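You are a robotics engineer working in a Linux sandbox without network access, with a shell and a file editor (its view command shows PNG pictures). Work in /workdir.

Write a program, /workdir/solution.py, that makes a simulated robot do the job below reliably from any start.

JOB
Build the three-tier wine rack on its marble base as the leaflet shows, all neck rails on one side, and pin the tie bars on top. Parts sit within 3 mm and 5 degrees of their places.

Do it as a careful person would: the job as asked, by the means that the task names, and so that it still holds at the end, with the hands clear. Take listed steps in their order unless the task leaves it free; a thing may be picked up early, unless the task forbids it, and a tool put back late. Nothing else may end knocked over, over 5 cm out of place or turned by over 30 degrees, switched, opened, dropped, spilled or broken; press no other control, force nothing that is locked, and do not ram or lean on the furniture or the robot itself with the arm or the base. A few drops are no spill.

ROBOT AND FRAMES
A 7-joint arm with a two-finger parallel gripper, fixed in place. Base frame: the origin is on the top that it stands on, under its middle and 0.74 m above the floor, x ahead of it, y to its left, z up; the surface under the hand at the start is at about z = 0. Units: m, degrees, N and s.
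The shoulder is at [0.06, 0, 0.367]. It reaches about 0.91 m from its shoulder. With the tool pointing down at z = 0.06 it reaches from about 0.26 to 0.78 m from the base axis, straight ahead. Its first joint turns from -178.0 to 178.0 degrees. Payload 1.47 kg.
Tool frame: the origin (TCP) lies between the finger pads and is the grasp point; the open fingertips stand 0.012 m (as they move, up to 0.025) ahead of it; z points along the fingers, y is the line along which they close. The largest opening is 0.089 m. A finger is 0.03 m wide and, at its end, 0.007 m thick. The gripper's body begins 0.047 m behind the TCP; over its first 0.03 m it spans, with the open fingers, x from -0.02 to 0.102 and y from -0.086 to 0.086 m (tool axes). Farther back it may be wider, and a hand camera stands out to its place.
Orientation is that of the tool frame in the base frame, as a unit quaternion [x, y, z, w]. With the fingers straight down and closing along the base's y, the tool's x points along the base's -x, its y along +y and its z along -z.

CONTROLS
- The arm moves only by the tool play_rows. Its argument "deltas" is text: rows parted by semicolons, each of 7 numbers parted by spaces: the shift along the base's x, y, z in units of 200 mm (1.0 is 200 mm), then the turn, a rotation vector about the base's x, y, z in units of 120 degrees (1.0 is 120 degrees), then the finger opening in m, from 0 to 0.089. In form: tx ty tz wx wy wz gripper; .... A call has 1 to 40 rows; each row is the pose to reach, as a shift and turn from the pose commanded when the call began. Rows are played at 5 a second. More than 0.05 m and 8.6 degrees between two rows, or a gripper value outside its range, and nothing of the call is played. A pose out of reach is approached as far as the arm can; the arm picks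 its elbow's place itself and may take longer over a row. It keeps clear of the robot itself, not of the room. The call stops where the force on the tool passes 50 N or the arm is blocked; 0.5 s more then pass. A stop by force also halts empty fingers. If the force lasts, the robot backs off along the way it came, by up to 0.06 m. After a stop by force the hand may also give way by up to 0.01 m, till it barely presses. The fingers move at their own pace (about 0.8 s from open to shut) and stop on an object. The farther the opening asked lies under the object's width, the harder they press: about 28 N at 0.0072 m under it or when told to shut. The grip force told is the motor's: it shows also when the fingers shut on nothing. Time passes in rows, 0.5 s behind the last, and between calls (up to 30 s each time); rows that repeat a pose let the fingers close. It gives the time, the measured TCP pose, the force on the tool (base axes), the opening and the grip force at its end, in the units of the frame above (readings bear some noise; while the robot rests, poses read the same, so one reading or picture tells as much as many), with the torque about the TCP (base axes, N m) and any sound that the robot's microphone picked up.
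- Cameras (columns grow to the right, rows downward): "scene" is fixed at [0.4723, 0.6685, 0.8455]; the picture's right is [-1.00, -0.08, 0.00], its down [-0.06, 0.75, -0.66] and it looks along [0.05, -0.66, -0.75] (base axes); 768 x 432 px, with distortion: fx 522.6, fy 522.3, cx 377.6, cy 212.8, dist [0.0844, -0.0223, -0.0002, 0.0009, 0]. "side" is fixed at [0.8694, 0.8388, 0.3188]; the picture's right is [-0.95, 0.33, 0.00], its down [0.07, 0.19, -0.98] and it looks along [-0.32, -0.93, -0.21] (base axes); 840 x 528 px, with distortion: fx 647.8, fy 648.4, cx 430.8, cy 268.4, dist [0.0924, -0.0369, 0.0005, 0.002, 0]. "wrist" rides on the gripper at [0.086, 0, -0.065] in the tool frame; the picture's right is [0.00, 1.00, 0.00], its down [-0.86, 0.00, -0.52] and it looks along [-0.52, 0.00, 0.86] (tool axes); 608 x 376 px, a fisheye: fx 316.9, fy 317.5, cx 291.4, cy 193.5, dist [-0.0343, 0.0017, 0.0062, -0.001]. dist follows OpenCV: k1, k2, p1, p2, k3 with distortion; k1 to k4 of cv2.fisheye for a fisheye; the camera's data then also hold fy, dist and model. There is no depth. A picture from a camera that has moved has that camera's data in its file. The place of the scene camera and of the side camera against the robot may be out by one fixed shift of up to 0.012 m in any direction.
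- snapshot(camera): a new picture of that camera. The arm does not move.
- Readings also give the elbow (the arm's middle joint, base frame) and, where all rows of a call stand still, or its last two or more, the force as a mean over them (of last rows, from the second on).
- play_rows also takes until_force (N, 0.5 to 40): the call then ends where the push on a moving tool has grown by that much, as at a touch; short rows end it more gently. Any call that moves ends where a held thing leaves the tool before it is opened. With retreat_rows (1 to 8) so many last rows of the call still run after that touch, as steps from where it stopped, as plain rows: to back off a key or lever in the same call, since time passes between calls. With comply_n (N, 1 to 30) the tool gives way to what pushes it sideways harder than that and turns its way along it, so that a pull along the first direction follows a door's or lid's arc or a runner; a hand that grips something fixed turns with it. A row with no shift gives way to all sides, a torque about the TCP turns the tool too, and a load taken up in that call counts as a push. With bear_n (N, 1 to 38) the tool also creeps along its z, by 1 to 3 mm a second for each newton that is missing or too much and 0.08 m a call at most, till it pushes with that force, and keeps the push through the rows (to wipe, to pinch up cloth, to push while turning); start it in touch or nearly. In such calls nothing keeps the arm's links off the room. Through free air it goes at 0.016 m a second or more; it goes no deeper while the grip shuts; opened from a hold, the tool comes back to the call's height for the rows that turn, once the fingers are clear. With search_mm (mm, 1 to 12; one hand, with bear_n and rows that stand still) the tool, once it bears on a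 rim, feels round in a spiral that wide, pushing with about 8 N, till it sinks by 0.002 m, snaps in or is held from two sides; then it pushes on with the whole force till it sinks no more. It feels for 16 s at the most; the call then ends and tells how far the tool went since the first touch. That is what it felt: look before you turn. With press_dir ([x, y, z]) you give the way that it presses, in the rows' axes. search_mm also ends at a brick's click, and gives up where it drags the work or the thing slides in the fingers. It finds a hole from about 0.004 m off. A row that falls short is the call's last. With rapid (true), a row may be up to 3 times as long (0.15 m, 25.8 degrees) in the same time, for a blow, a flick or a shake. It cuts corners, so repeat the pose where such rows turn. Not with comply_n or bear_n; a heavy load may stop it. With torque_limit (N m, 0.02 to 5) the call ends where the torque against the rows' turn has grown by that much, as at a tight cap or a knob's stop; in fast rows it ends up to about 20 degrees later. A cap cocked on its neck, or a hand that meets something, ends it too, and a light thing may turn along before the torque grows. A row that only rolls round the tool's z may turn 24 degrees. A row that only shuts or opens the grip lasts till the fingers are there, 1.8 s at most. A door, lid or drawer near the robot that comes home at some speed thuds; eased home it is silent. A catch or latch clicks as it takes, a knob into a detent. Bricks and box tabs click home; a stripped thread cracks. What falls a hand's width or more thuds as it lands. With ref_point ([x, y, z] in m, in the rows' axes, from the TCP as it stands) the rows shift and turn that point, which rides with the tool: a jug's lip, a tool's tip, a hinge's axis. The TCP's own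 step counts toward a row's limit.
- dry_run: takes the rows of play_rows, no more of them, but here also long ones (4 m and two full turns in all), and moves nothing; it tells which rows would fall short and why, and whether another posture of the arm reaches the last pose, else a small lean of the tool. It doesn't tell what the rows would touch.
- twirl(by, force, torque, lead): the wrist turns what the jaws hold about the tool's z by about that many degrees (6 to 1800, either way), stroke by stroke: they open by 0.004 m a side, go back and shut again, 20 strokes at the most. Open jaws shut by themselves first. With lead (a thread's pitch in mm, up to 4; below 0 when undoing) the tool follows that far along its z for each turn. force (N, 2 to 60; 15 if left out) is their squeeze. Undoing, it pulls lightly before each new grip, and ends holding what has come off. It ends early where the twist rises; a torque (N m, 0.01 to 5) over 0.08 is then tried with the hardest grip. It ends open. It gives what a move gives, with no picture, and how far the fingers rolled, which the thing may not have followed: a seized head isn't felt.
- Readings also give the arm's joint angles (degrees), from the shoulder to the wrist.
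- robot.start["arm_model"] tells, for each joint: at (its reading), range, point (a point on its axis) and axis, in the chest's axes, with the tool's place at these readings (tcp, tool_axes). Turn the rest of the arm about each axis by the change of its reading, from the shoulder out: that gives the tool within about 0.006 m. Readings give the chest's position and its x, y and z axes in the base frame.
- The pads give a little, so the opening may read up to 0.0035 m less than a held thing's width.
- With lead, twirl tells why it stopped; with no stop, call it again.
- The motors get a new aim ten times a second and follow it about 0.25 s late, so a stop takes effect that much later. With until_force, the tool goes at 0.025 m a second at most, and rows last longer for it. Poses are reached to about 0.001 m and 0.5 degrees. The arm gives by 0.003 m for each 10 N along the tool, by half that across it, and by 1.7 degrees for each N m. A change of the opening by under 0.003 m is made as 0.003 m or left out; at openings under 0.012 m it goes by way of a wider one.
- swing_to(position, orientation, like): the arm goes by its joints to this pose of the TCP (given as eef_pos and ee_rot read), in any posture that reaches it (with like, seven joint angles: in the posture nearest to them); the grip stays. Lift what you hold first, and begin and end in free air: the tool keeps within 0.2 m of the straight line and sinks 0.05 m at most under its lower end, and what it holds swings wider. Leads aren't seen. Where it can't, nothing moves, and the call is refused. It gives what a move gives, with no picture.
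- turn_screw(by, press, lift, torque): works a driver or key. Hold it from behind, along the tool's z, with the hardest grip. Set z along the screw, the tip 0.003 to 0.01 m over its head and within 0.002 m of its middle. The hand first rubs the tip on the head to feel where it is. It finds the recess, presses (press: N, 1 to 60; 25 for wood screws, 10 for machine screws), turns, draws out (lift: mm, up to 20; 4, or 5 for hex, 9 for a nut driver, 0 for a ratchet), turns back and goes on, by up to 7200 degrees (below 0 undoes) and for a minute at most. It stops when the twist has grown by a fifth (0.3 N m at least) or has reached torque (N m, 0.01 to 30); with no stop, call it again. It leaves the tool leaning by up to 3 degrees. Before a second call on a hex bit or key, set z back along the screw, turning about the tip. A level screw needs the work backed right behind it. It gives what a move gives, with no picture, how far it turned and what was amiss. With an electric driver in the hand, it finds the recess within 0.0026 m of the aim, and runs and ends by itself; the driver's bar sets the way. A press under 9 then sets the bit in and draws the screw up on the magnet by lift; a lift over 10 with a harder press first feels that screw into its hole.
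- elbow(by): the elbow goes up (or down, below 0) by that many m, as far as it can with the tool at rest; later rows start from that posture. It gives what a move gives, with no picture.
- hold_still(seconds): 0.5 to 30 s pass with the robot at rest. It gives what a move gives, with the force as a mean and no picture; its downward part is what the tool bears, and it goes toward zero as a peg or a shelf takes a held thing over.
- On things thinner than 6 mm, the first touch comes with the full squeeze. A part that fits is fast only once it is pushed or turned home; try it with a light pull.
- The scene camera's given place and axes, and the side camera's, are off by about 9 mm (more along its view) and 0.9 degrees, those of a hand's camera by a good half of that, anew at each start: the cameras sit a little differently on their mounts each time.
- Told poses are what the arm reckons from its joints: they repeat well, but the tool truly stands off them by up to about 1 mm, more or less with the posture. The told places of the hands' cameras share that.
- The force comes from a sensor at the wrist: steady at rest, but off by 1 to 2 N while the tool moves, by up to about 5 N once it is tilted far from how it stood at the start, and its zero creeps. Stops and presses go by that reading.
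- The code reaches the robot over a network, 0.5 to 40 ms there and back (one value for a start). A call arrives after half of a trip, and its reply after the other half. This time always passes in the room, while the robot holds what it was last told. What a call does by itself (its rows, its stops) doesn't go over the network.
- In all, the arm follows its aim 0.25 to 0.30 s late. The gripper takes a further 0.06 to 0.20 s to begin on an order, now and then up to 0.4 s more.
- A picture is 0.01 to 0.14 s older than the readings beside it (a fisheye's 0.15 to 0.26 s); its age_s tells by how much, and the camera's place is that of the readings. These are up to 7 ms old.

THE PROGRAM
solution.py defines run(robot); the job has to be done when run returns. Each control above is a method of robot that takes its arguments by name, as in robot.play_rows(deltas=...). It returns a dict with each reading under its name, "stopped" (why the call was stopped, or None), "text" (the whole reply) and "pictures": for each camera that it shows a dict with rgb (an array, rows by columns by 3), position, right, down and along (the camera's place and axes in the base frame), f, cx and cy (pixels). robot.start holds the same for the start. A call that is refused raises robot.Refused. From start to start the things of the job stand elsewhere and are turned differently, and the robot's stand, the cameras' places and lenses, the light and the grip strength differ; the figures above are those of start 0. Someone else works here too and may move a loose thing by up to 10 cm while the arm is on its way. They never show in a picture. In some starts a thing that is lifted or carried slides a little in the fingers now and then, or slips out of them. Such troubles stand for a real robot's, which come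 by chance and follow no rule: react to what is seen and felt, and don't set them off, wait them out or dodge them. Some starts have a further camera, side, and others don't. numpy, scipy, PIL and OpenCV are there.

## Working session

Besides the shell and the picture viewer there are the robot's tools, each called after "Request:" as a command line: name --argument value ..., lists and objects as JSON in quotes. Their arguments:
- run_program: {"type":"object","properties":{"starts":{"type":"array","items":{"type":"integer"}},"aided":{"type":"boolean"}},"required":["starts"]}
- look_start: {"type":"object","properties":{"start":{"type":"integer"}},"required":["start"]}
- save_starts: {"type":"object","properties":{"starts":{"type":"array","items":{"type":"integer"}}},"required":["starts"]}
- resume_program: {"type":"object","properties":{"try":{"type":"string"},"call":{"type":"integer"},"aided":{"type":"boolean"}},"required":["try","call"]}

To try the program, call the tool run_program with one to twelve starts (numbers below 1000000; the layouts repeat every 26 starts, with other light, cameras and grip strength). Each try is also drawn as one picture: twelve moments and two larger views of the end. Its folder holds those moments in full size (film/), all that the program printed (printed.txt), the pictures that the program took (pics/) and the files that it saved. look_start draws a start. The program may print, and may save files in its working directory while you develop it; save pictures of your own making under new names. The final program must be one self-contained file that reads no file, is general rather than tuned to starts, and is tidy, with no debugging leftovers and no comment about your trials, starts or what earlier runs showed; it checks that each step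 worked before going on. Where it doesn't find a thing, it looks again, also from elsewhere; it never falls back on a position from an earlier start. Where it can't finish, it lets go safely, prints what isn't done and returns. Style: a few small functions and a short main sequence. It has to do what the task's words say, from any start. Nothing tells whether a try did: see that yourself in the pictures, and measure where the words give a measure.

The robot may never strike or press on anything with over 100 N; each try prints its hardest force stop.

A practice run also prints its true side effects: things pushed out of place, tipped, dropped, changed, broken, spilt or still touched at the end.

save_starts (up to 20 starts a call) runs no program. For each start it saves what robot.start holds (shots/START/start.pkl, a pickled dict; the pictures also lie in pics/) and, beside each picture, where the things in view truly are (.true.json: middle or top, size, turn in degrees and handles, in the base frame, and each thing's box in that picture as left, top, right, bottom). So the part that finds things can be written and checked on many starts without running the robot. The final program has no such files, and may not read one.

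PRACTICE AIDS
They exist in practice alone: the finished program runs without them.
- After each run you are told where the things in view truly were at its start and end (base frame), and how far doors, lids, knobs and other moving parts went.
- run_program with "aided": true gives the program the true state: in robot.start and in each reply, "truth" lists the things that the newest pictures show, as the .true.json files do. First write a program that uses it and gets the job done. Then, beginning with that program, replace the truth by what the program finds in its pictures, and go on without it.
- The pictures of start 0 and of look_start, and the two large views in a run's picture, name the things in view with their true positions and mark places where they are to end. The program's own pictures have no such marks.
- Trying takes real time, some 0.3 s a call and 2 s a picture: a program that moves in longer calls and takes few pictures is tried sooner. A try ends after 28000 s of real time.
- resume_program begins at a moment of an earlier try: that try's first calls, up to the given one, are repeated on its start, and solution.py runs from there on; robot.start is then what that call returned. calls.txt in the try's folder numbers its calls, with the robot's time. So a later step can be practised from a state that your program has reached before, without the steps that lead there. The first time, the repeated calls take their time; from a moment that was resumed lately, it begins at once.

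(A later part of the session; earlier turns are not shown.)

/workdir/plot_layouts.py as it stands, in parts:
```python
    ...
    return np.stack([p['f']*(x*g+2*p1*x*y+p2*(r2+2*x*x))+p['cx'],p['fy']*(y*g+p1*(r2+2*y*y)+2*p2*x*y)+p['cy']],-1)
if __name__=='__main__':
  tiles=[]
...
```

Request:
run_program --starts '[0]' --aided true

```text
start 0: the program ran to its end; ended at 42 s after 44 calls; force stops 0; side effects: none; picture: runs/003_start0/film.png
truly, at the start (base frame, m): marble base middle [0.462, -0.002, 0.018], turned -139.0 degrees; neck rail middle [0.441, 0.267, 0.02], turned 24.0 degrees; belly rail middle [0.746, 0.135, 0.02], turned -156.0 degrees; rack post middle [0.384, -0.182, 0.053], turned -138.0 degrees; rack post middle [0.346, -0.217, 0.053], turned -138.0 degrees; rack post middle [0.307, -0.252, 0.053], turned -138.0 degrees; rack post middle [0.269, -0.287, 0.053], turned -138.0 degrees; neck rail middle [0.637, 0.244, 0.02], turned -120.0 degrees; belly rail middle [0.757, 0.026, 0.02], turned 49.0 degrees; rack post middle [0.419, -0.221, 0.053], turned -138.0 degrees; rack post middle [0.381, -0.255, 0.053], turned -138.0 degrees; rack post middle [0.342, -0.29, 0.053], turned -138.0 degrees; rack post middle [0.303, -0.325, 0.053], turned -138.0 degrees; neck rail middle [0.683, 0.184, 0.02], turned -138.0 degrees; belly rail middle [0.648, -0.24, 0.02], turned 118.0 degrees; tie bar middle [0.14, -0.335, 0.007], turned 174.0 degrees
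truly, at the end (base frame, m): marble base middle [0.462, -0.002, 0.018], turned -139.0 degrees; neck rail middle [0.441, 0.267, 0.02], turned 24.0 degrees; belly rail middle [0.746, 0.135, 0.02], turned -156.0 degrees; rack post middle [0.384, -0.182, 0.053], turned -138.0 degrees; rack post middle [0.346, -0.217, 0.053], turned -138.0 degrees; rack post middle [0.307, -0.252, 0.053], turned -138.0 degrees; rack post middle [0.269, -0.287, 0.053], turned -138.0 degrees; neck rail middle [0.637, 0.244, 0.02], turned -120.0 degrees; belly rail middle [0.757, 0.026, 0.02], turned 49.0 degrees; rack post middle [0.419, -0.221, 0.053], turned -138.0 degrees; rack post middle [0.381, -0.255, 0.053], turned -138.0 degrees; rack post middle [0.342, -0.29, 0.053], turned -138.0 degrees; rack post middle [0.303, -0.325, 0.053], turned -138.0 degrees; neck rail middle [0.683, 0.184, 0.02], turned -138.0 degrees; belly rail middle [0.648, -0.24, 0.02], turned 118.0 degrees; tie bar middle [0.14, -0.335, 0.007], turned 174.0 degrees
m and 0.0 degrees; no clear posture reaches the last pose from here)', 'truth': [{'name': 'marble base', 'centre': [0.462, -0.002, 0.018], 'size': [0.26, 0.16, 0.035], 'yaw': -139.0, 'tilt': 0, 'foot_top_z': [0.0, 0.035]}, {'name': 'neck rail', 'centre': [0.441, 0.267, 0.02], 'size': [0.236, 0.022, 0.04], 'yaw': 24.0, 'tilt': 0, 'foot_top_z': [0.0, 0.04]}, {'name': 'belly rail', 'centre': [0.746, 0.135, 0.02], 'size': [0.236, 0.022, 0.04], 'yaw': -156.0, 'tilt': 0, 'foot_top_z': [0.0, 0.04]}, {'name': 'rack post', 'centre': [0.384, -0.182, 0.053], 'size': [0.022, 0.022, 0.092], 'yaw': -138.0, 'tilt': 0, 'foot_top_z': [0.007, 0.099]}, {'name': 'rack post', 'centre': [0.346, -0.217, 0.053], 'size': [0.022, 0.022, 0.092], 'yaw': -138.0, 'tilt': 0, 'foot_top_z':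 [0.007, 0.099]}, {'name': 'rack post', 'centre': [0.307, -0.252, 0.053], 'size': [0.022, 0.022, 0.092], 'yaw': -138.0, 'tilt': 0, 'foot_top_z': [0.007, 0.099]}, {'name': 'rack post', 'centre': [0.269, -0.287, 0.053], 'size': [0.022, 0.022, 0.092], 'yaw': -138.0, 'tilt': 0, 'foot_top_z': [0.007, 0.099]}, {'name': 'neck rail', 'centre': [0.637, 0.244, 0.02], 'size': [0.236, 0.022, 0.04], 'yaw': -120.0, 'tilt': 0, 'foot_top_z': [0.0, 0.04]}, {'name': 'belly rail', 'centre': [0.757, 0.026, 0.02], 'size': [0.236, 0.022, 0.04], 'yaw': 49.0, 'tilt': 0, 'foot_top_z': [0.0, 0.04]}, {'name': 'rack post', 'centre': [0.419, -0.221, 0.053], 'size': [0.022, 0.022, 0.092], 'yaw': -138.0, 'tilt': 0, 'foot_top_z': [0.007, 0.099]}, {'name': 'rack post', 'centre': [0.381, -0.255, 0.053], 'size': [0.022, 0.022, 0.092], 'yaw': -138.0, 'tilt': 0, 'foot_top_z': [0.007, 0.099]}, {'name': 'rack post', 'centre': [0.342, -0.29, 0.053], 'size': [0.022, 0.022, 0.092], 'yaw': -138.0, 'tilt': 0, 'foot_top_z': [0.007, 0.099]}, {'name': 'rack post', 'centre': [0.303, -0.325, 0.053], 'size': [0.022, 0.022, 0.092], 'yaw': -138.0, 'tilt': 0, 'foot_top_z': [0.007, 0.099]}, {'name': 'neck rail', 'centre': [0.683, 0.184, 0.02], 'size': [0.236, 0.022, 0.04], 'yaw': -138.0, 'tilt': 0, 'foot_top_z': [0.0, 0.04]}, {'name': 'belly rail', 'centre': [0.648, -0.24, 0.02], 'size': [0.236, 0.022, 0.04], 'yaw': 118.0, 'tilt': 0, 'foot_top_z': [0.0, 0.04]}, {'name': 'tie bar', 'centre': [0.14, -0.335, 0.007], 'size': [0.138, 0.024, 0.014], 'yaw': 174.0, 'tilt': 0, 'foot_top_z': [0.0, 0.014]}], 'pictures': {}}
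snap ['stopped', 'text', 'taken', 'truth', 'pictures'] 934.4792749881744
snap ['stopped', 'text', 'taken', 'truth', 'pictures'] 935.255063533783
```

```bash
cd /workdir && ls -R runs/003_start0 | head -60 | tr '\n' ' ' && cut -c1-420 runs/003_start0/printed.txt | head -100; head -c 1200 runs/003_start0/calls.txt
```

```text
runs/003_start0: calls.txt film film.png log.pkl pics printed.txt solution.py  runs/003_start0/film: 00_0s.png 01_7s.png 02_13s.png 03_13s.png 04_19s.png 05_24s.png 06_30s.png 07_35s.png 08_41s.png 09_41s.png 10_42s.png 11_42s.png  runs/003_start0/pics: 000_scene.json 000_scene.png 000_side.json 000_side.png 000_wrist.json 000_wrist.png 003_wrist.json 003_wrist.png 006_wrist.json 006_wrist.png 008_wrist.json 008_wrist.png 011_wrist.json 011_wrist.png 013_wrist.json 013_wrist.png 015_wrist.json 015_wrist.png 017_wrist.json 017_wrist.png 020_wrist.json 020_wrist.png 022_wrist.json 022_wrist.png 025_wrist.json 025_wrist.png 027_wrist.json 027_wrist.png 029_wrist.json 029_wrist.png 032_wrist.json 032_wrist.png 034_wrist.json 034_wrist.png 036_wrist.json 036_wrist.png ['Refused', '__class__', '__copy__', '__deepcopy__', '__delattr__', '__dict__', '__dir__', '__doc__', '__eq__', '__firstlineno__', '__format__', '__ge__', '__getattr__', '__getattribute__', '__getstate__', '__gt__', '__hash__', '__init__', '__init_subclass__', '__le__', '__lt__', '__module__', '__ne__', '__new__', '__reduce__', '__reduce_ex__', '__repr__', '__setattr__', '__sizeof__', '__static_attributes__', '__str_
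[{'name': 'marble base', 'centre': [0.462, -0.002, 0.018], 'size': [0.26, 0.16, 0.035], 'yaw': -139.0, 'tilt': 0, 'foot_top_z': [0.0, 0.035]}, {'name': 'neck rail', 'centre': [0.441, 0.267, 0.02], 'size': [0.236, 0.022, 0.04], 'yaw': 24.0, 'tilt': 0, 'foot_top_z': [0.0, 0.04]}, {'name': 'belly rail', 'centre': [0.746, 0.135, 0.02], 'size': [0.236, 0.022, 0.04], 'yaw': -156.0, 'tilt': 0, 'foot_top_z': [0.0, 0.04]}, {'
swing 3.5 [0.4496, -0.0001, 0.3005] [1.0, 0.002, 0.001, 0.002] [1.3, -13.6, -1.2, 135.8, -0.5, 57.7, 0.2] None [] 891.8337733745575
clock: 3.5
eef_pos: [0.4496, -0.0001, 0.3005]
ee_rot: [1.0, 0.002, 0.001, 0.002]
contact_force: [-0.1, 0.0, 0.1]
torque: [-0.02, -0.01, 0.0]
opening: 0.0888
gripper_force: 0.1
joint angles: [1.3, -13.6, -1.2, 135.8, -0.5, 57.7, 0.2]
elbow: [0.0419, -0.002, 0.6639]
chest position: [-0.0001, 0.0001, 0.367]
chest axes: [[1.0, 0.0, 0.0], [0.0, 1.0, 0.0], [0.0, 0.0, 1.0]]
move 4.9 [0.5849, 0.0003, 0.2959] [1.0, -0.003, -0.004, -0.004] [1.2, 12.3, -1.4, 106.8, 0.8, 61.3, -0.2] None [] 892.7252168655396
   err [ 0.9  0.3 -1.1] [ 0.46  0.46 -0.34]
snap ['stopped', 'text', 'taken', 'truth', 'pictures'] 893.6151969432831
clock: 4.9
eef_pos: [0.5849, 0.0003, 0.2959]
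ee_rot: [1.0, -0.003, -0.004, -0.004]
contact_force: [-0.4, 0.1, 0.2]
torque: [-0.02, -0.07, 0.0]
opening: 0.0888
gripper_force: 0.0
joint angles: [1.2, 12.3, -1.4, 106.8, 0.8, 61.3, -0.2]
elbow: [0.1742, 0.001, 0.6421]
joints allow a turn about the tool's z of: [180.0, -180.0]
chest position: [-0.0001, 0.0001, 0.367]
chest axes: [[1.0, 0.0, 0.0], [0.0, 1.0, 0.0], [0.0, 0.0, 1.0]]
move 6.7 [0.4945, 0.029, 0.1693] [0.936, 0.352, 0.002, 0.001] [0.4, 8.6, 3.4, 135.8, -1.0, 35.3, -36.7] None [] 894.774001121521
   err [-0.71  0.13  0.55] [-0.03 -0.25  0.22]
snap ['stopped', 'text', 'taken', 'truth', 'pictures'] 895.7225561141968
move 9.7 [0.4915, -0.0333, 0.1687] [0.909, -0.417, 0.002, 0.001] [3.4, 8.4, -7.7, 136.2, 1.7, 35.4, 43.7] None [] 897.7540926933289
   err [ 0.63 -0.09 -0.05] [-0.2  -0.16 -0.29]
snap ['stopped', 'text', 'taken', 'truth', 'pictures'] 898.4555130004883
move 12.7 [0.5183, 0.1263, 0.136] [0.936, 0.352, -0.002, 0.001] [5.4, 19.7, 9.9, 127.1, -6.1, 33.8, -21.4] None [] 900.4597752094269
   err [-0.28 -0.51  0.  ] [-0.19  0.17  0.22]
snap ['stopped', 'text', 'taken', 'truth', 'pictures'] 901.4888603687286
move 13.6 [0.4954, 0.1066, 0.0852] [0.937, 0.35, -0.001, 0.0] [4.8, 23.7, 8.1, 132.9, -8.1, 23.9, -21.4] None [] 902.1122221946716
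   err [0.36 0.26 0.5 ] [-0.04  0.11 -0.04]
snap ['stopped', 'text', 'taken', 'truth', 'pictures'] 902.8449223041534
move 14.8 [0.5377, 0.1442, 0.1785] [0.937, 0.35, 0.001, 0.001] [6.3, 17.7, 10.9, 121.2, -5.2, 41.4, -20.5] None [] 903.6374363899231
   err [-0.51  0.33 -0.25] [-0.07 -0.15 -0.04]
snap ['stopped', 'text', 'taken', 'truth', 'pictures'] 904.4215972423553
move 16.4 [0.4807, 0.2846, 0.1884] [0.978, 0.209, 0.002, -0.001] [21.0, 18.1, 13.5, 118.9, -6.0, 43.3, 14.2] None [] 905.5096271038055
   err [-0.5  -0.3  -0.35] [ 0.16 -0.2   0.13]
snap ['stopped', 'text', 'taken', 'truth', 'pictures'] 906.2309076786041
move 19.3 [0.4345, 0.2832, 0.1459] [0.545, 0.839, 0.002, -0.001] [9.2, 19.3, 27.7, 128.3, -15.1, 35.3, -66.1] None [] 908.0937170982361
   err [ 0.82 -0.24 -0.1 ] [ 0.25 -0.03 -0.01]
snap ['stopped', 'text', 'taken', 'truth', 'pictures'] 909.0717623233795
move 20.8 [0.4159, 0.3228, 0.1287] [0.532, 0.817, -0.121, 0.183] [33.4, 29.9, 19.1, 113.3, -38.4, 57.9, -36.2] None [] 910.0238146781921
   err [-0.24 -0.03  0.24] [-0.4   0.01 -0.18]
snap ['stopped', 'text', 'taken', 'truth', 'pictures'] 910.891904592514
move 24.4 [0.5578, 0.0003, 0.2547] [1.0, 0.0, 0.002, 0.0] [2.2, 9.8, -2.3, 117.5, 0.5, 52.5, -0.4] None [] 913.0535843372345
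   err [-0.2   0.3   0.45] [ 0.   -0.23  0.  ]
snap ['stopped', 'text', 'taken', 'truth', 'pictures'] 914.0465881824493
move 26.7 [0.6862, -0.2195, 0.1883] [0.97, 0.242, -0.002, 0.0] [-17.7, 47.0, -2.3, 71.2, 1.8, 62.0, -48.1] None [] 915.5328395366669
   err [-0.65 -0.16 -0.45] [-0.06  0.22  0.02]
snap ['stopped', 'text', 'taken', 'truth', 'pictures'] 916.2718834877014
move 28.0 [0.6978, -0.2137, 0.1475] [0.96, 0.239, -0.14, 0.037] [-13.1, 78.3, -7.3, 20.5, -4.4, 93.3, -43.1] None [] 917.2948806285858
   err [-4.16 -2.39 19.04] [ 3.71 -7.48  0.01]
snap ['stopped', 'text', 'taken', 'truth', 'pictures'] 918.0438213348389
move 29.9 [0.5624, -0.1992, 0.1792] [1.0, 0.0, 0.0, 0.001] [-11.8, 24.4, -10.6, 110.9, 6.1, 45.2, -25.8] None [] 919.2039394378662
   err [-1.6   0.8   0.45] [-0.11  0.    0.  ]
snap ['stopped', 'text', 'taken', 'truth', 'pictures'] 920.123815536499
move 31.6 [0.4214, -0.1819, 0.2035] [0.934, 0.358, -0.001, 0.0] [-17.5, -1.0, -9.2, 140.6, -0.4, 40.4, -68.4] None [] 921.2621347904205
   err [ 0.29 -0.9   0.4 ] [-0.04  0.11 -0.06]
snap ['stopped', 'text', 'taken', 'truth', 'pictures'] 922.0004198551178
move 33.0 [0.4327, -0.1701, 0.1472] [0.911, 0.352, -0.202, 0.079] [-8.6, 16.4, -6.6, 129.1, -24.8, 51.2, -39.0] None [] 922.8614981174469
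   err [-0.34  0.15 -0.16] [-0.1  -0.03  0.27]
snap ['stopped', 'text', 'taken', 'truth', 'pictures'] 923.6641547679901
move 35.0 [0.4706, -0.2001, 0.2615] [1.0, 0.0, 0.0, -0.003] [-15.9, 2.2, -10.3, 125.8, 0.9, 52.2, -26.7] None [] 924.9544870853424
   err [ 0.6 -0.1  0. ] [0.34 0.   0.  ]
snap ['stopped', 'text', 'taken', 'truth', 'pictures'] 925.8316349983215
move 36.7 [0.2977, -0.1517, 0.1588] [0.966, -0.26, 0.004, -0.003] [-22.9, -17.0, -11.3, 166.6, -5.8, 30.0, 1.3] None [] 927.0191078186035
   err [-0.41  0.3   0.05] [ 0.21 -0.53 -0.13]
snap ['stopped', 'text', 'taken', 'truth', 'pictures'] 927.6737630367279
move 39.2 [0.3883, 0.1124, 0.178] [0.965, 0.261, -0.002, 0.004] [10.4, -7.3, 9.0, 152.9, 1.2, 34.6, -11.9] None [] 929.3179078102112
   err [ 0.19  0.4  -0.75] [-0.5   0.1   0.27]
snap ['stopped', 'text', 'taken', 'truth', 'pictures'] 929.9744803905487
move 40.9 [0.3474, 0.0823, 0.0941] [0.821, 0.571, 0.001, 0.0] [10.2, 3.2, 5.4, 163.6, -1.0, 13.1, -53.0] None [] 931.1229372024536
   err [ 0.14 -0.18  0.85] [ 0.07 -0.09 -0.36]
snap ['stopped', 'text', 'taken', 'truth', 'pictures'] 931.9765105247498
move 42.2 [0.3539, 0.1, 0.0848] [0.8, 0.559, -0.177, 0.126] [23.9, 15.8, 3.3, 144.5, -27.1, 42.0, -18.9] None [] 932.9453446865082
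   err [ 0.09 -0.48 -0.35] [-0.17 -0.17 -0.06]
snap ['stopped', 'text', 'taken', 'truth', 'pictures'] 933.5995097160339
{'stopped': None, 'text': 'would fall short: row 1, 2 (row 1: the arm is stretched; short by 0.037 m and 0.0 degrees; no clear posture reaches the last pose from here)', 'would fall short': 'row 1, 2 (row 1: the arm is stretched; short by 0.037 m and 0.0 degrees; no clear posture reaches the last pose from here)', 'truth': [{'name': 'marble base', 'centre': [0.462, -0.002, 0.018], 'size': [0.26, 0.16, 0.035], 'yaw': 
snap ['stopped', 'text', 'taken', 'truth', 'pictures'] 934.4792749881744
snap ['stopped', 'text', 'taken', 'truth', 'pictures'] 935.255063533783
1 3.5 s swing_to
2 4.9 s play_rows
3 4.9 s snapshot
4 6.7 s play_rows
5 6.8 s snapshot
6 9.7 s play_rows
7 9.7 s snapshot
8 12.7 s play_rows
9 12.7 s snapshot
10 13.6 s play_rows
11 13.6 s snapshot
12 14.8 s play_rows
13 14.8 s snapshot
14 16.4 s play_rows
15 16.4 s snapshot
16 19.3 s play_rows
17 19.4 s snapshot
18 20.8 s play_rows
19 20.9 s snapshot
20 24.4 s play_rows
21 24.4 s snapshot
22 26.7 s play_rows
23 26.7 s snapshot
24 28.0 s play_rows
25 28.0 s snapshot
26 29.9 s play_rows
27 29.9 s snapshot
28 31.6 s play_rows
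29 31.7 s snapshot
30 33.0 s play_rows
31 33.0 s snapshot
32 35.0 s play_rows
33 35.0 s snapshot
34 36.7 s play_rows
35 36.7 s snapshot
36 39.2 s play_rows
37 39.2 s snapshot
38 40.9 s play_rows
39 40.9 s snapshot
40 42.2 s play_rows
41 42.2 s snapshot
42 42.3 s dry_run
43 42.3 s snapshot
44 42.3 s snapshot
```

```bash
cd /workdir && cat > mont.py <<'E'
import sys,cv2,numpy as np
def mont(files,out,cols=3,scale=1.0,labels=None):
    ims=[]
    for i,f in enumerate(files):
        im=cv2.imread(f) if isinstance(f,str) else f.copy()
        if scale!=1: im=cv2.resize(im,None,fx=scale,fy=scale,interpolation=cv2.INTER_CUBIC if scale>1 else cv2.INTER_AREA)
        lab=labels[i] if labels else (f.split('/')[-1][:-4] if isinstance(f,str) else str(i))
        cv2.putText(im,str(lab),(5,18),0,0.55,(0,0,255),2); ims.append(im)
    h=max(i.shape[0] for i in ims);w=max(i.shape[1] for i in ims)
    ims=[cv2.copyMakeBorder(i,0,h-i.shape[0],0,w-i.shape[1],cv2.BORDER_CONSTANT) for i in ims]
    while len(ims)%cols: ims.append(0*ims[0])
    cv2.imwrite(out,np.vstack([np.hstack(ims[i:i+cols]) for i in range(0,len(ims),cols)]))
if __name__=='__main__':
    mont(sys.argv[4:],sys.argv[1],int(sys.argv[2]),float(sys.argv[3]))
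E
python3 - <<'E'
import pickle,numpy as np
from mont import mont
L=pickle.load(open('runs/003_start0/log.pkl','rb'))
P=[r['pictures']['wrist'] for t,r in L if t=='snap' and 'wrist' in r['pictures']]
print(len(P),{k:v for k,v in P[0].items() if k!='rgb'}, [r['text'] for t,r in L if t=='snap'][0])
ims=[p['rgb'][...,::-1] for p in P]
mont(ims[:6],'v/a.png',2,1.3)
mont(ims[6:12],'v/b.png',2,1.3,labels=range(6,12))
mont(ims[12:],'v/c.png',2,1.3,labels=range(12,20))
E
```

```text
20 {'position': array([ 6.718e-01, -4.000e-04,  3.610e-01]), 'right': array([-0.0056, -1.    , -0.0053]), 'down': array([-0.8538,  0.002 ,  0.5206]), 'along': array([-0.5206,  0.0075, -0.8538]), 'f': 316.9, 'cx': 291.4, 'cy': 193.5, 'fy': 317.5, 'dist': array([-0.0343,  0.0017,  0.0062, -0.001 ]), 'model': 'fisheye', 'age_s': 0.184} taken
```

View /workdir/v/a.png

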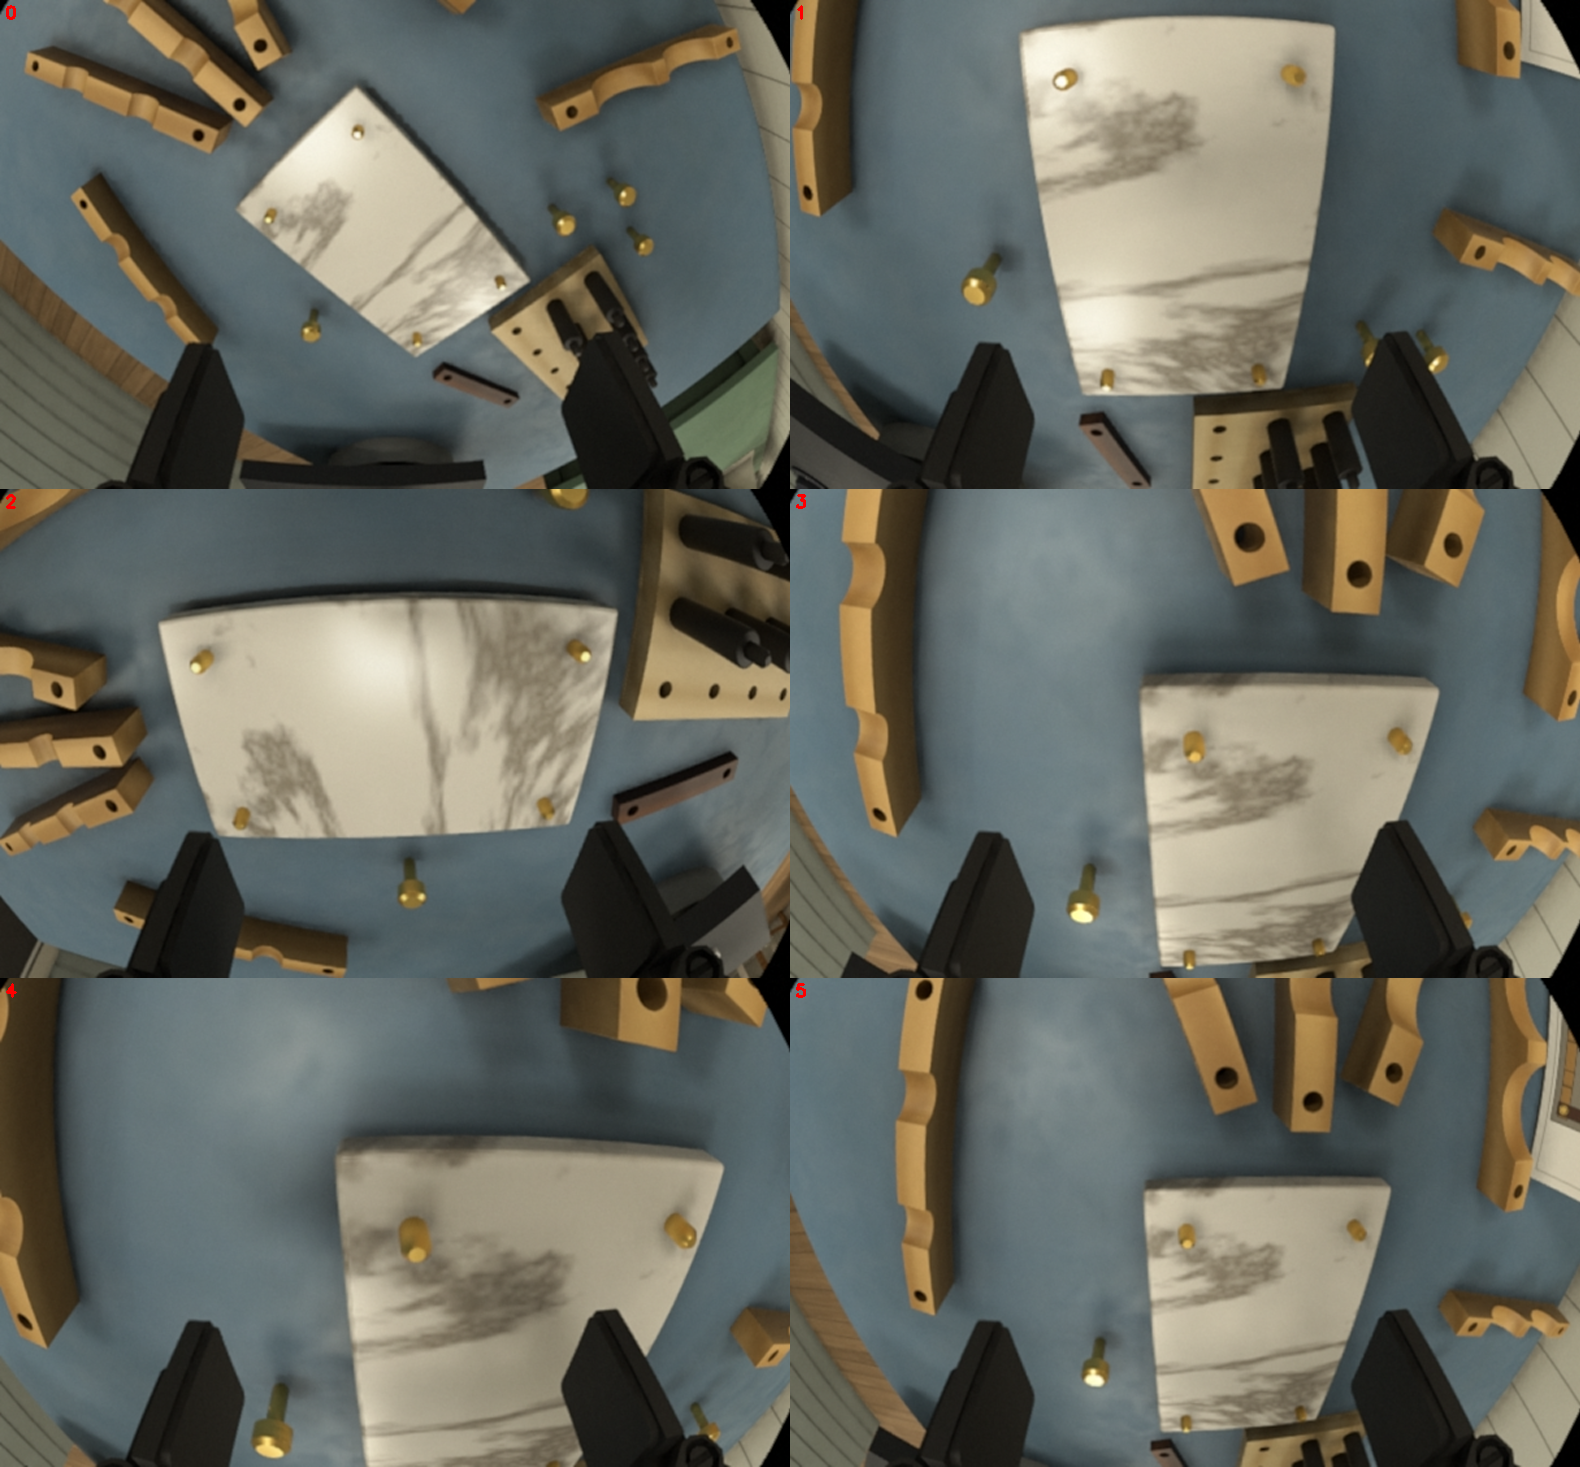

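View /workdir/v/b.png

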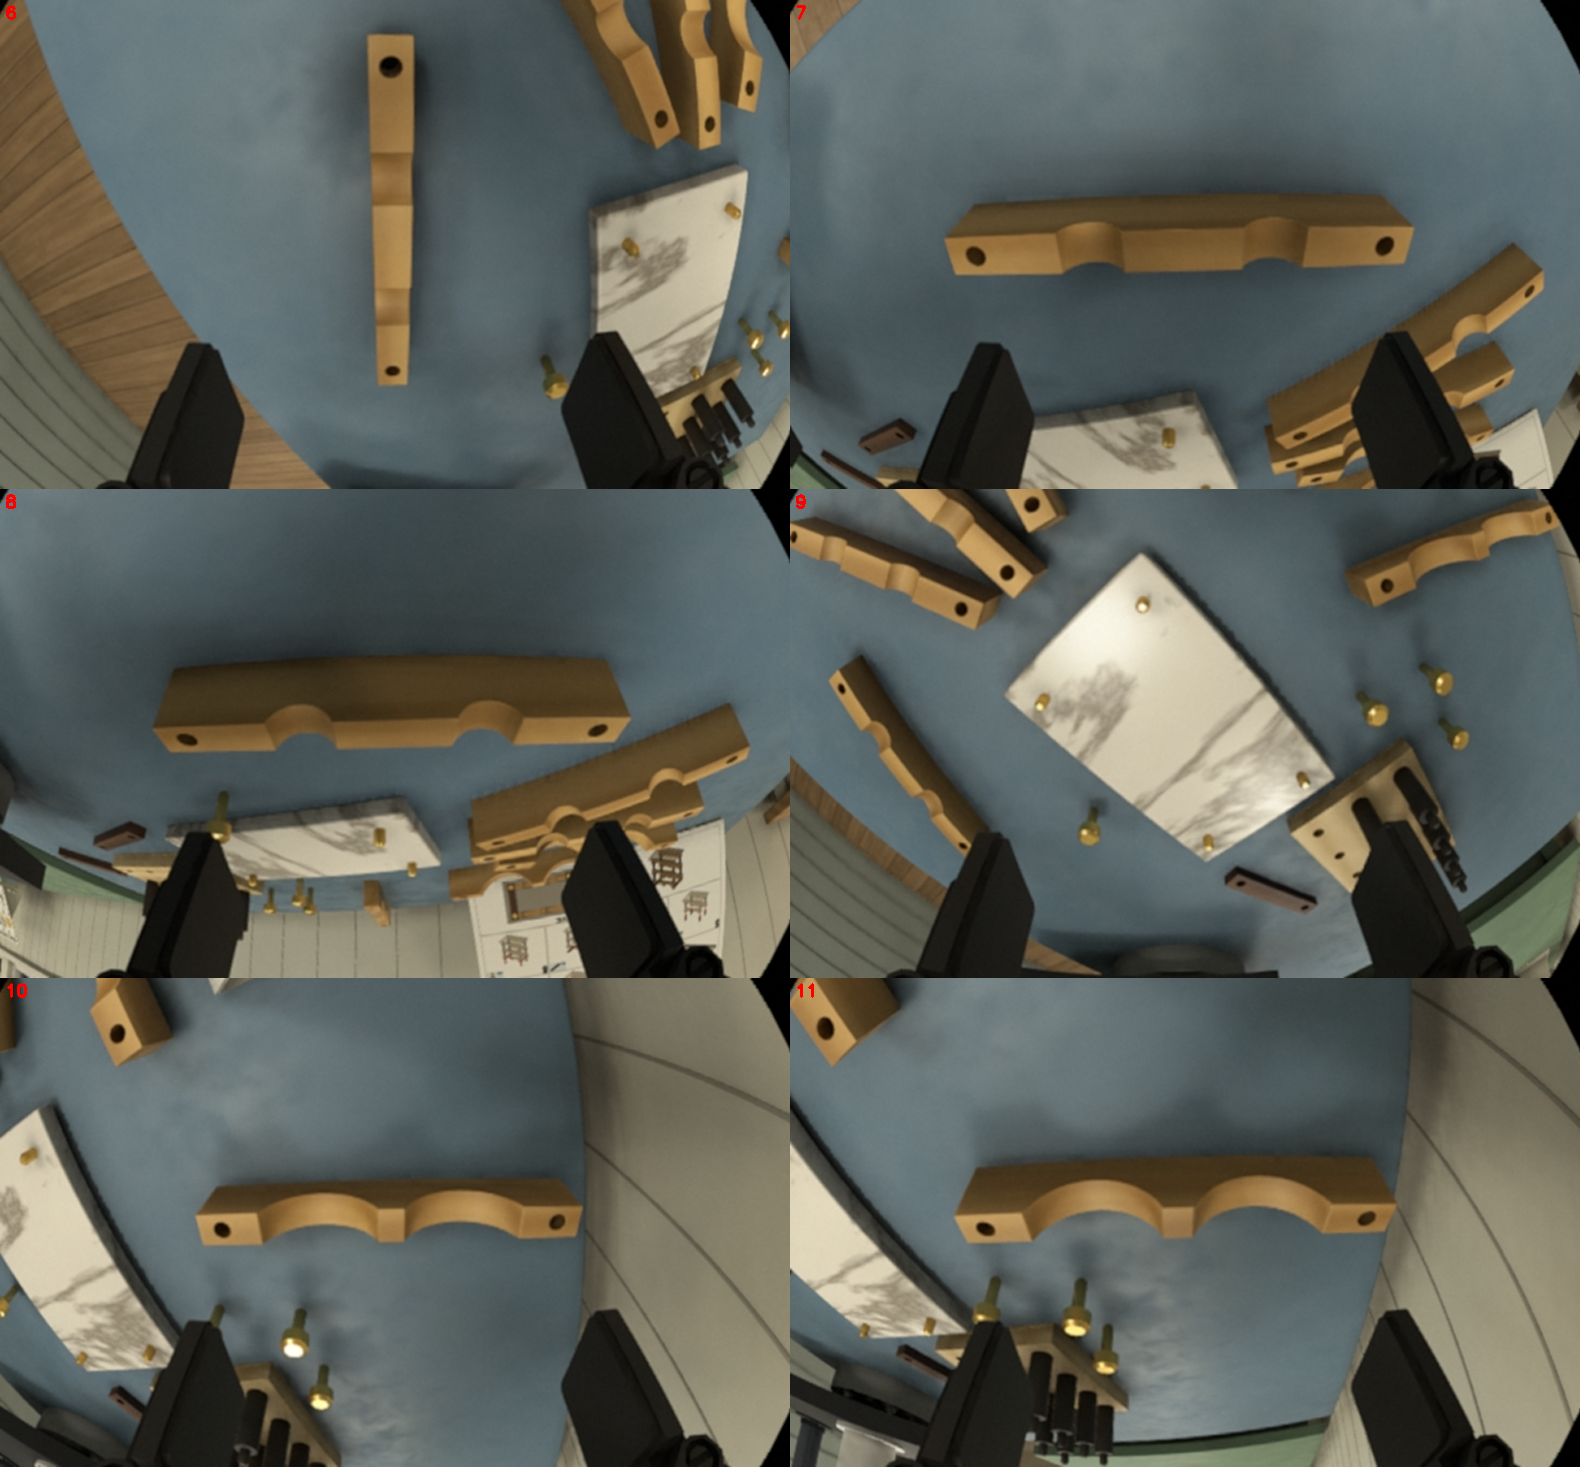

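View /workdir/v/c.png

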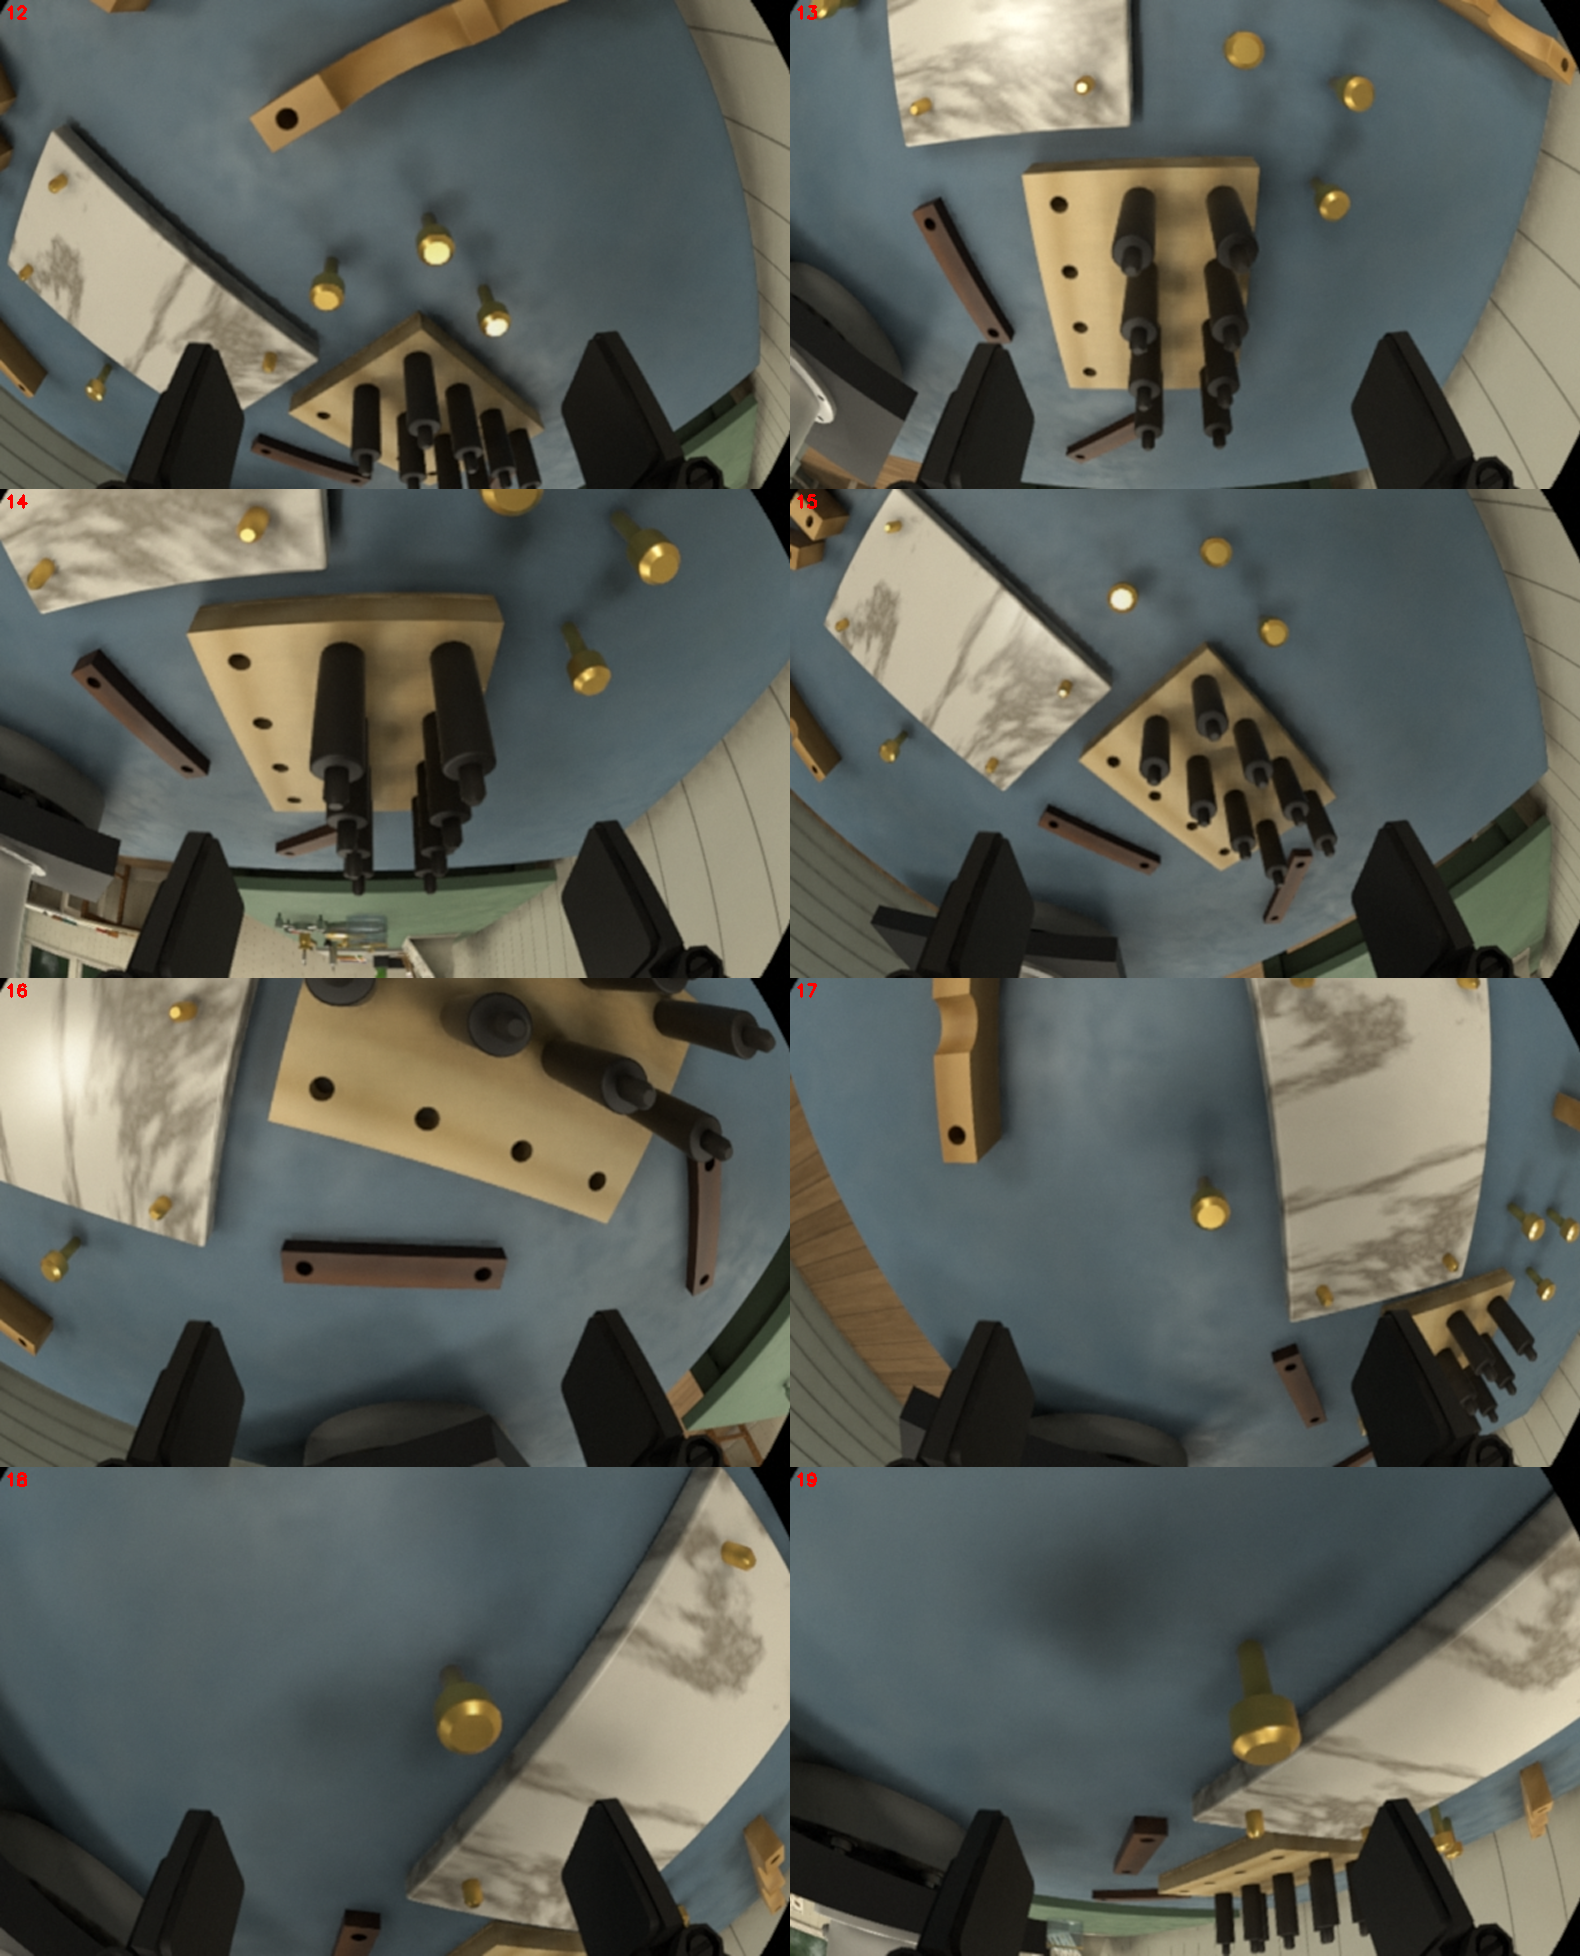

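```bash
cd /workdir && cat > geo.py <<'E'
import numpy as np, cv2, pickle
from scipy.spatial.transform import Rotation as Rot
class Cam:
    def __init__(s,p,m=np.zeros(6)):
        s.p=p; s.rgb=p['rgb']
        R=np.array([p['right'],p['down'],p['along']]).T
        u,_,vt=np.linalg.svd(R); R=u@vt
        s.R0=R; s.t0=np.array(p['position'],float); s.set(m)
    def set(s,m):
        s.R=s.R0@Rot.from_rotvec(m[3:]).as_matrix(); s.t=s.t0+s.R0@m[:3]; return s
    def proj(s,P):
        q=(np.asarray(P)-s.t)@s.R; p=s.p
        r=np.hypot(q[...,0],q[...,1])+1e-12; th=np.arctan2(r,q[...,2]); k=p['dist']; t2=th*th
        g=th*(1+t2*(k[0]+t2*(k[1]+t2*(k[2]+t2*k[3]))))/r
        return np.stack([p['f']*g*q[...,0]+p['cx'],p['fy']*g*q[...,1]+p['cy']],-1)
    def ray(s,uv):
        p=s.p; uv=np.asarray(uv,float); x=(uv[...,0]-p['cx'])/p['f']; y=(uv[...,1]-p['cy'])/p['fy']
        d=np.hypot(x,y)+1e-12; th=d.copy(); k=p['dist']
        for _ in range(8):
            t2=th*th; th=d/(1+t2*(k[0]+t2*(k[1]+t2*(k[2]+t2*k[3]))))
        return np.stack([np.sin(th)*x/d,np.sin(th)*y/d,np.cos(th)],-1)@s.R.T
    def plane(s,uv,z):
        d=s.ray(uv); return s.t+d*((z-s.t[2])/d[...,2])[...,None]
    def warp(s,P,im=None,interp=cv2.INTER_CUBIC):
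        uv=s.proj(P).astype(np.float32)
        return cv2.remap(s.rgb if im is None else im,uv[...,0],uv[...,1],interp)
def grid(c,u,v,a,b,res):
    A,B=np.meshgrid(np.arange(-a,a+1e-9,res),np.arange(-b,b+1e-9,res))
    return np.asarray(c)+A[...,None]*np.asarray(u)+B[...,None]*np.asarray(v)
E
cat > ba0.py <<'E'
from geo import *
from scipy.optimize import least_squares
from mont import mont
L=pickle.load(open('runs/003_start0/log.pkl','rb'))
C=[Cam(r['pictures']['wrist']) for t,r in L if t=='snap' and 'wrist' in r['pictures']]
truth=L[0][1]['truth']
def holes(c):
    im=c.rgb.astype(np.float32); g=im[...,0]
    cl=cv2.morphologyEx(g,cv2.MORPH_CLOSE,cv2.getStructuringElement(cv2.MORPH_ELLIPSE,(31,31)))
    m=((g<0.55*cl)).astype(np.uint8)
    n,lab,st,cen=cv2.connectedComponentsWithStats(m)
    out=[]
    for i in range(1,n):
        x,y,w,h,a=st[i]
        if a<25 or a>900 or a<0.55*w*h or x<4 or y<4 or x+w>604 or y+h>372: continue
        mk=(lab==i).astype(np.uint8); d1=cv2.dilate(mk,np.ones((5,5)));d2=cv2.dilate(mk,np.ones((7,7)))
        ring=im[(d2>0)&(d1==0)]
        if np.percentile(ring[:,0]-ring[:,2],10)<15: continue
        hi=np.median(ring[:,0]); lo=np.percentile(g[mk>0],50)
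        wgt=np.clip((0.9*hi-g)/(0.9*hi-lo-0.1*hi),0,1)*d1
        Y,X=np.nonzero(wgt); ww=wgt[Y,X]
        out.append((np.average(X,weights=ww),np.average(Y,weights=ww),a))
    return out
pts=[]
for t in truth:
    if 'rail' in t['name']:
        a=np.radians(t['yaw'])
        for sg in(1,-1): pts.append(np.array([t['centre'][0]+sg*0.105*np.cos(a),t['centre'][1]+sg*0.105*np.sin(a),0.04]))
pts=np.array(pts);obs=[]
for i,c in enumerate(C):
    for u,v,a in holes(c):
        P=c.plane([u,v],0.04); d=np.linalg.norm(pts-P,axis=1); j=d.argmin()
        if d[j]<0.015: obs.append((i,j,u,v))
print(len(obs))
def res(x):
    m=x[:6]*1e-3; P=pts+x[6:].reshape(-1,3)*1e-3
    return np.r_[np.concatenate([C[i].set(m).proj(P[j])-[u,v] for i,j,u,v in obs]),x[6:]*0.02,x[8::3]*1]
s=least_squares(res,np.zeros(6+pts.size),loss='soft_l1',f_scale=0.5)
print(s.x[:3],np.degrees(s.x[3:6]*1e-3)); P=pts+s.x[6:].reshape(-1,3)*1e-3
print(np.round(s.x[6:].reshape(-1,3),1)); print(np.linalg.norm(P[::2]-P[1::2],axis=1))
r=res(s.x)[:2*len(obs)].reshape(-1,2)
for i in range(len(C)): print(i,[(o[1].item(),np.round(q,1).tolist()) for o,q in zip(obs,r) if o[0]==i])
np.save('m0.npy',s.x[:6]*1e-3)
E
python3 ba0.py
```

```text
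32
[-5.96190531 -1.19698818 14.47307637] [-0.85781997 -0.16192402  1.01002386]
[[-1.9 -1.  -0.4]
 [ 3.2  0.2 -0.2]
 [ 2.3  0.5  0.9]
 [-0.  -0.  -0. ]
 [ 2.2  2.8  0. ]
 [-0.  -0.   0. ]
 [ 0.  -0.  -0. ]
 [ 1.3  0.8  0. ]
 [ 2.7  1.8 -0.1]
 [-0.   0.   0. ]
 [ 0.3 -2.5  0. ]
 [-1.9  5.4  0.1]]
[0.20478601 0.20772835 0.20650751 0.20852586 0.20680387 0.20204028]
0 [(2, [0.9, 1.6]), (8, [-0.0, 1.4]), (4, [-0.0, 0.8]), (0, [0.3, 0.0])]
1 [(1, [-0.6, -1.2])]
2 [(2, [-0.0, -0.7]), (8, [0.4, -0.4]), (4, [-0.1, -0.9])]
3 [(4, [-0.5, 1.2]), (1, [0.2, 0.9])]
4 []
5 [(4, [2.1, -1.1]), (8, [1.8, -0.2]), (1, [0.5, -0.5])]
6 [(0, [-0.1, -0.0]), (1, [-0.1, -0.1])]
7 [(0, [-0.2, -0.3]), (1, [-0.7, -1.1])]
8 [(0, [-0.0, 1.4]), (1, [0.9, 0.8]), (2, [18.2, -1.2])]
9 [(2, [-0.5, 0.1]), (8, [-1.4, 0.3]), (4, [-1.4, -0.1]), (0, [-1.0, -0.2])]
10 [(7, [0.7, 1.3]), (11, [-3.0, 0.3]), (10, [-0.8, 0.5])]
11 [(7, [-0.6, -0.4]), (11, [1.0, -0.2]), (10, [0.1, -0.3])]
12 [(10, [0.2, -0.2])]
13 []
14 []
15 []
16 []
17 [(1, [0.1, 0.4])]
18 []
19 []
```

```bash
cd /workdir && cat > explib.py <<'E'
import numpy as np, pickle, time
from scipy.spatial.transform import Rotation as Rot

LOG=[]
def orient(yaw, lean=0.0):
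    yaw=np.radians(yaw);lean=np.radians(lean)
    c,s=np.cos(yaw),np.sin(yaw)
    R=np.array([[c,s,0],[s,-c,0],[0,0,-1.0]])
    return R@Rot.from_rotvec([0,lean,0]).as_matrix()
class X:
    def __init__(s,robot):
        s.robot=robot; s.r=robot.start; s.g=0.089; s.sync()
    def sync(s):
        s.p=np.array(s.r['eef_pos']); s.R=Rot.from_quat(s.r['ee_rot']).as_matrix()
    def keep(s,r,tag):
        s.r=r
        LOG.append((tag,{k:(v if k!='pictures' else {c:dict(p) for c,p in v.items()}) for k,v in r.items()}))
        extra={k:v for k,v in r.items() if k not in ('text','clock','eef_pos','ee_rot','joint angles','stopped','pictures','truth','elbow','chest position','chest axes','contact_force','torque','opening','gripper_force',"joints allow a turn about the tool's z of")}
        print(tag,r['clock'],r['eef_pos'],r['ee_rot'],'F',r['contact_force'],'T',r['torque'],'g',r['opening'],r['gripper_force'],r['stopped'],extra)
        return r
    def move(s,p,R=None,g=None,hold=0,step=0.04,track=True,**kw):
        if not track: s.sync()
        R=s.R if R is None else R
        if g is not None: s.g=g
        w=np.degrees(Rot.from_matrix(R@s.R.T).as_rotvec());d=np.array(p)-s.p
        n=int(max(np.linalg.norm(d)/step,np.linalg.norm(w)/8))+1
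        rows=[np.r_[d*k/n/0.2,w*k/n/120,s.g] for k in range(1,n+1)]
        rows+=[rows[-1]]*hold
        r=s.robot.play_rows(deltas=';'.join(' '.join('%.5f'%x for x in row) for row in rows),**kw)
        s.keep(r,'move'); s.p=np.array(p,float); s.R=R
        print('   err',np.round((np.array(r['eef_pos'])-p)*1000,2),np.round(np.degrees((Rot.from_quat(r['ee_rot'])*Rot.from_matrix(R).inv()).as_rotvec()),2))
        return r
    def snap(s,c='wrist'):
        r=s.robot.snapshot(camera=c)
        LOG.append(('snap',{k:(v if k!='pictures' else {c:dict(p) for c,p in v.items()}) for k,v in r.items()}))
        return r
    def look(s,target,yaw,dist,lean=0.0,hold=3):
        R=orient(yaw,lean)
        cam=np.array(target)-R@np.array([-0.52,0,0.855])*dist
        s.move(cam-R@np.array([0.086,0,-0.065]),R,hold=hold)
        s.snap()
    def swing(s,p,R,like):
        s.keep(s.robot.swing_to(position=list(p),orientation=Rot.from_matrix(R).as_quat().tolist(),like=like),'swing'); s.sync()
def save(): pickle.dump(LOG,open('log.pkl','wb'))
E
cat explib.py > solution.py; cat >> solution.py <<'E'
def run(robot):
    x=X(robot)
    x.swing([0.45,0,0.3],orient(0),[0,-10,0,120,0,60,0])
    T=[0.56,0.17,0.04]
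    x.look(T,0,0.3,hold=0)
    for i in range(3):
        x.keep(robot.hold_still(seconds=0.5),'still'); x.snap()
    for yaw in (-120,-80,-40,0,40,80,120,160):
        x.look(T,yaw,0.30)
    for yaw in (120,40,-40,-120):
        x.look(T,yaw,0.20)
    x.look(T,-120,0.25,20)
    x.look(T,-120,0.25,-15)
    x.look(T,-40,0.25,25)
    x.look(T,20,0.25,25)
    x.look(T,100,0.25,25)
    x.look([0.46,0,0.02],41,0.27,15)
    x.look([0.46,0,0.02],-49,0.22,15)
    x.look([0.46,0,0.02],-139,0.27,15)
    x.look([0.35,-0.2,0.05],-139,0.27,15)
    x.look([0.35,-0.2,0.05],-60,0.27,15)
    x.look([0.35,-0.2,0.05],30,0.27,15)
    x.look([0.46,0,0.02],0,0.22)
    for g in (0.06,0.04,0.03,0.022,0.01,0.0):
        x.move(x.p,g=g,hold=3); x.snap(); x.snap('side')
    save()
E
```

```text
(no output)
```

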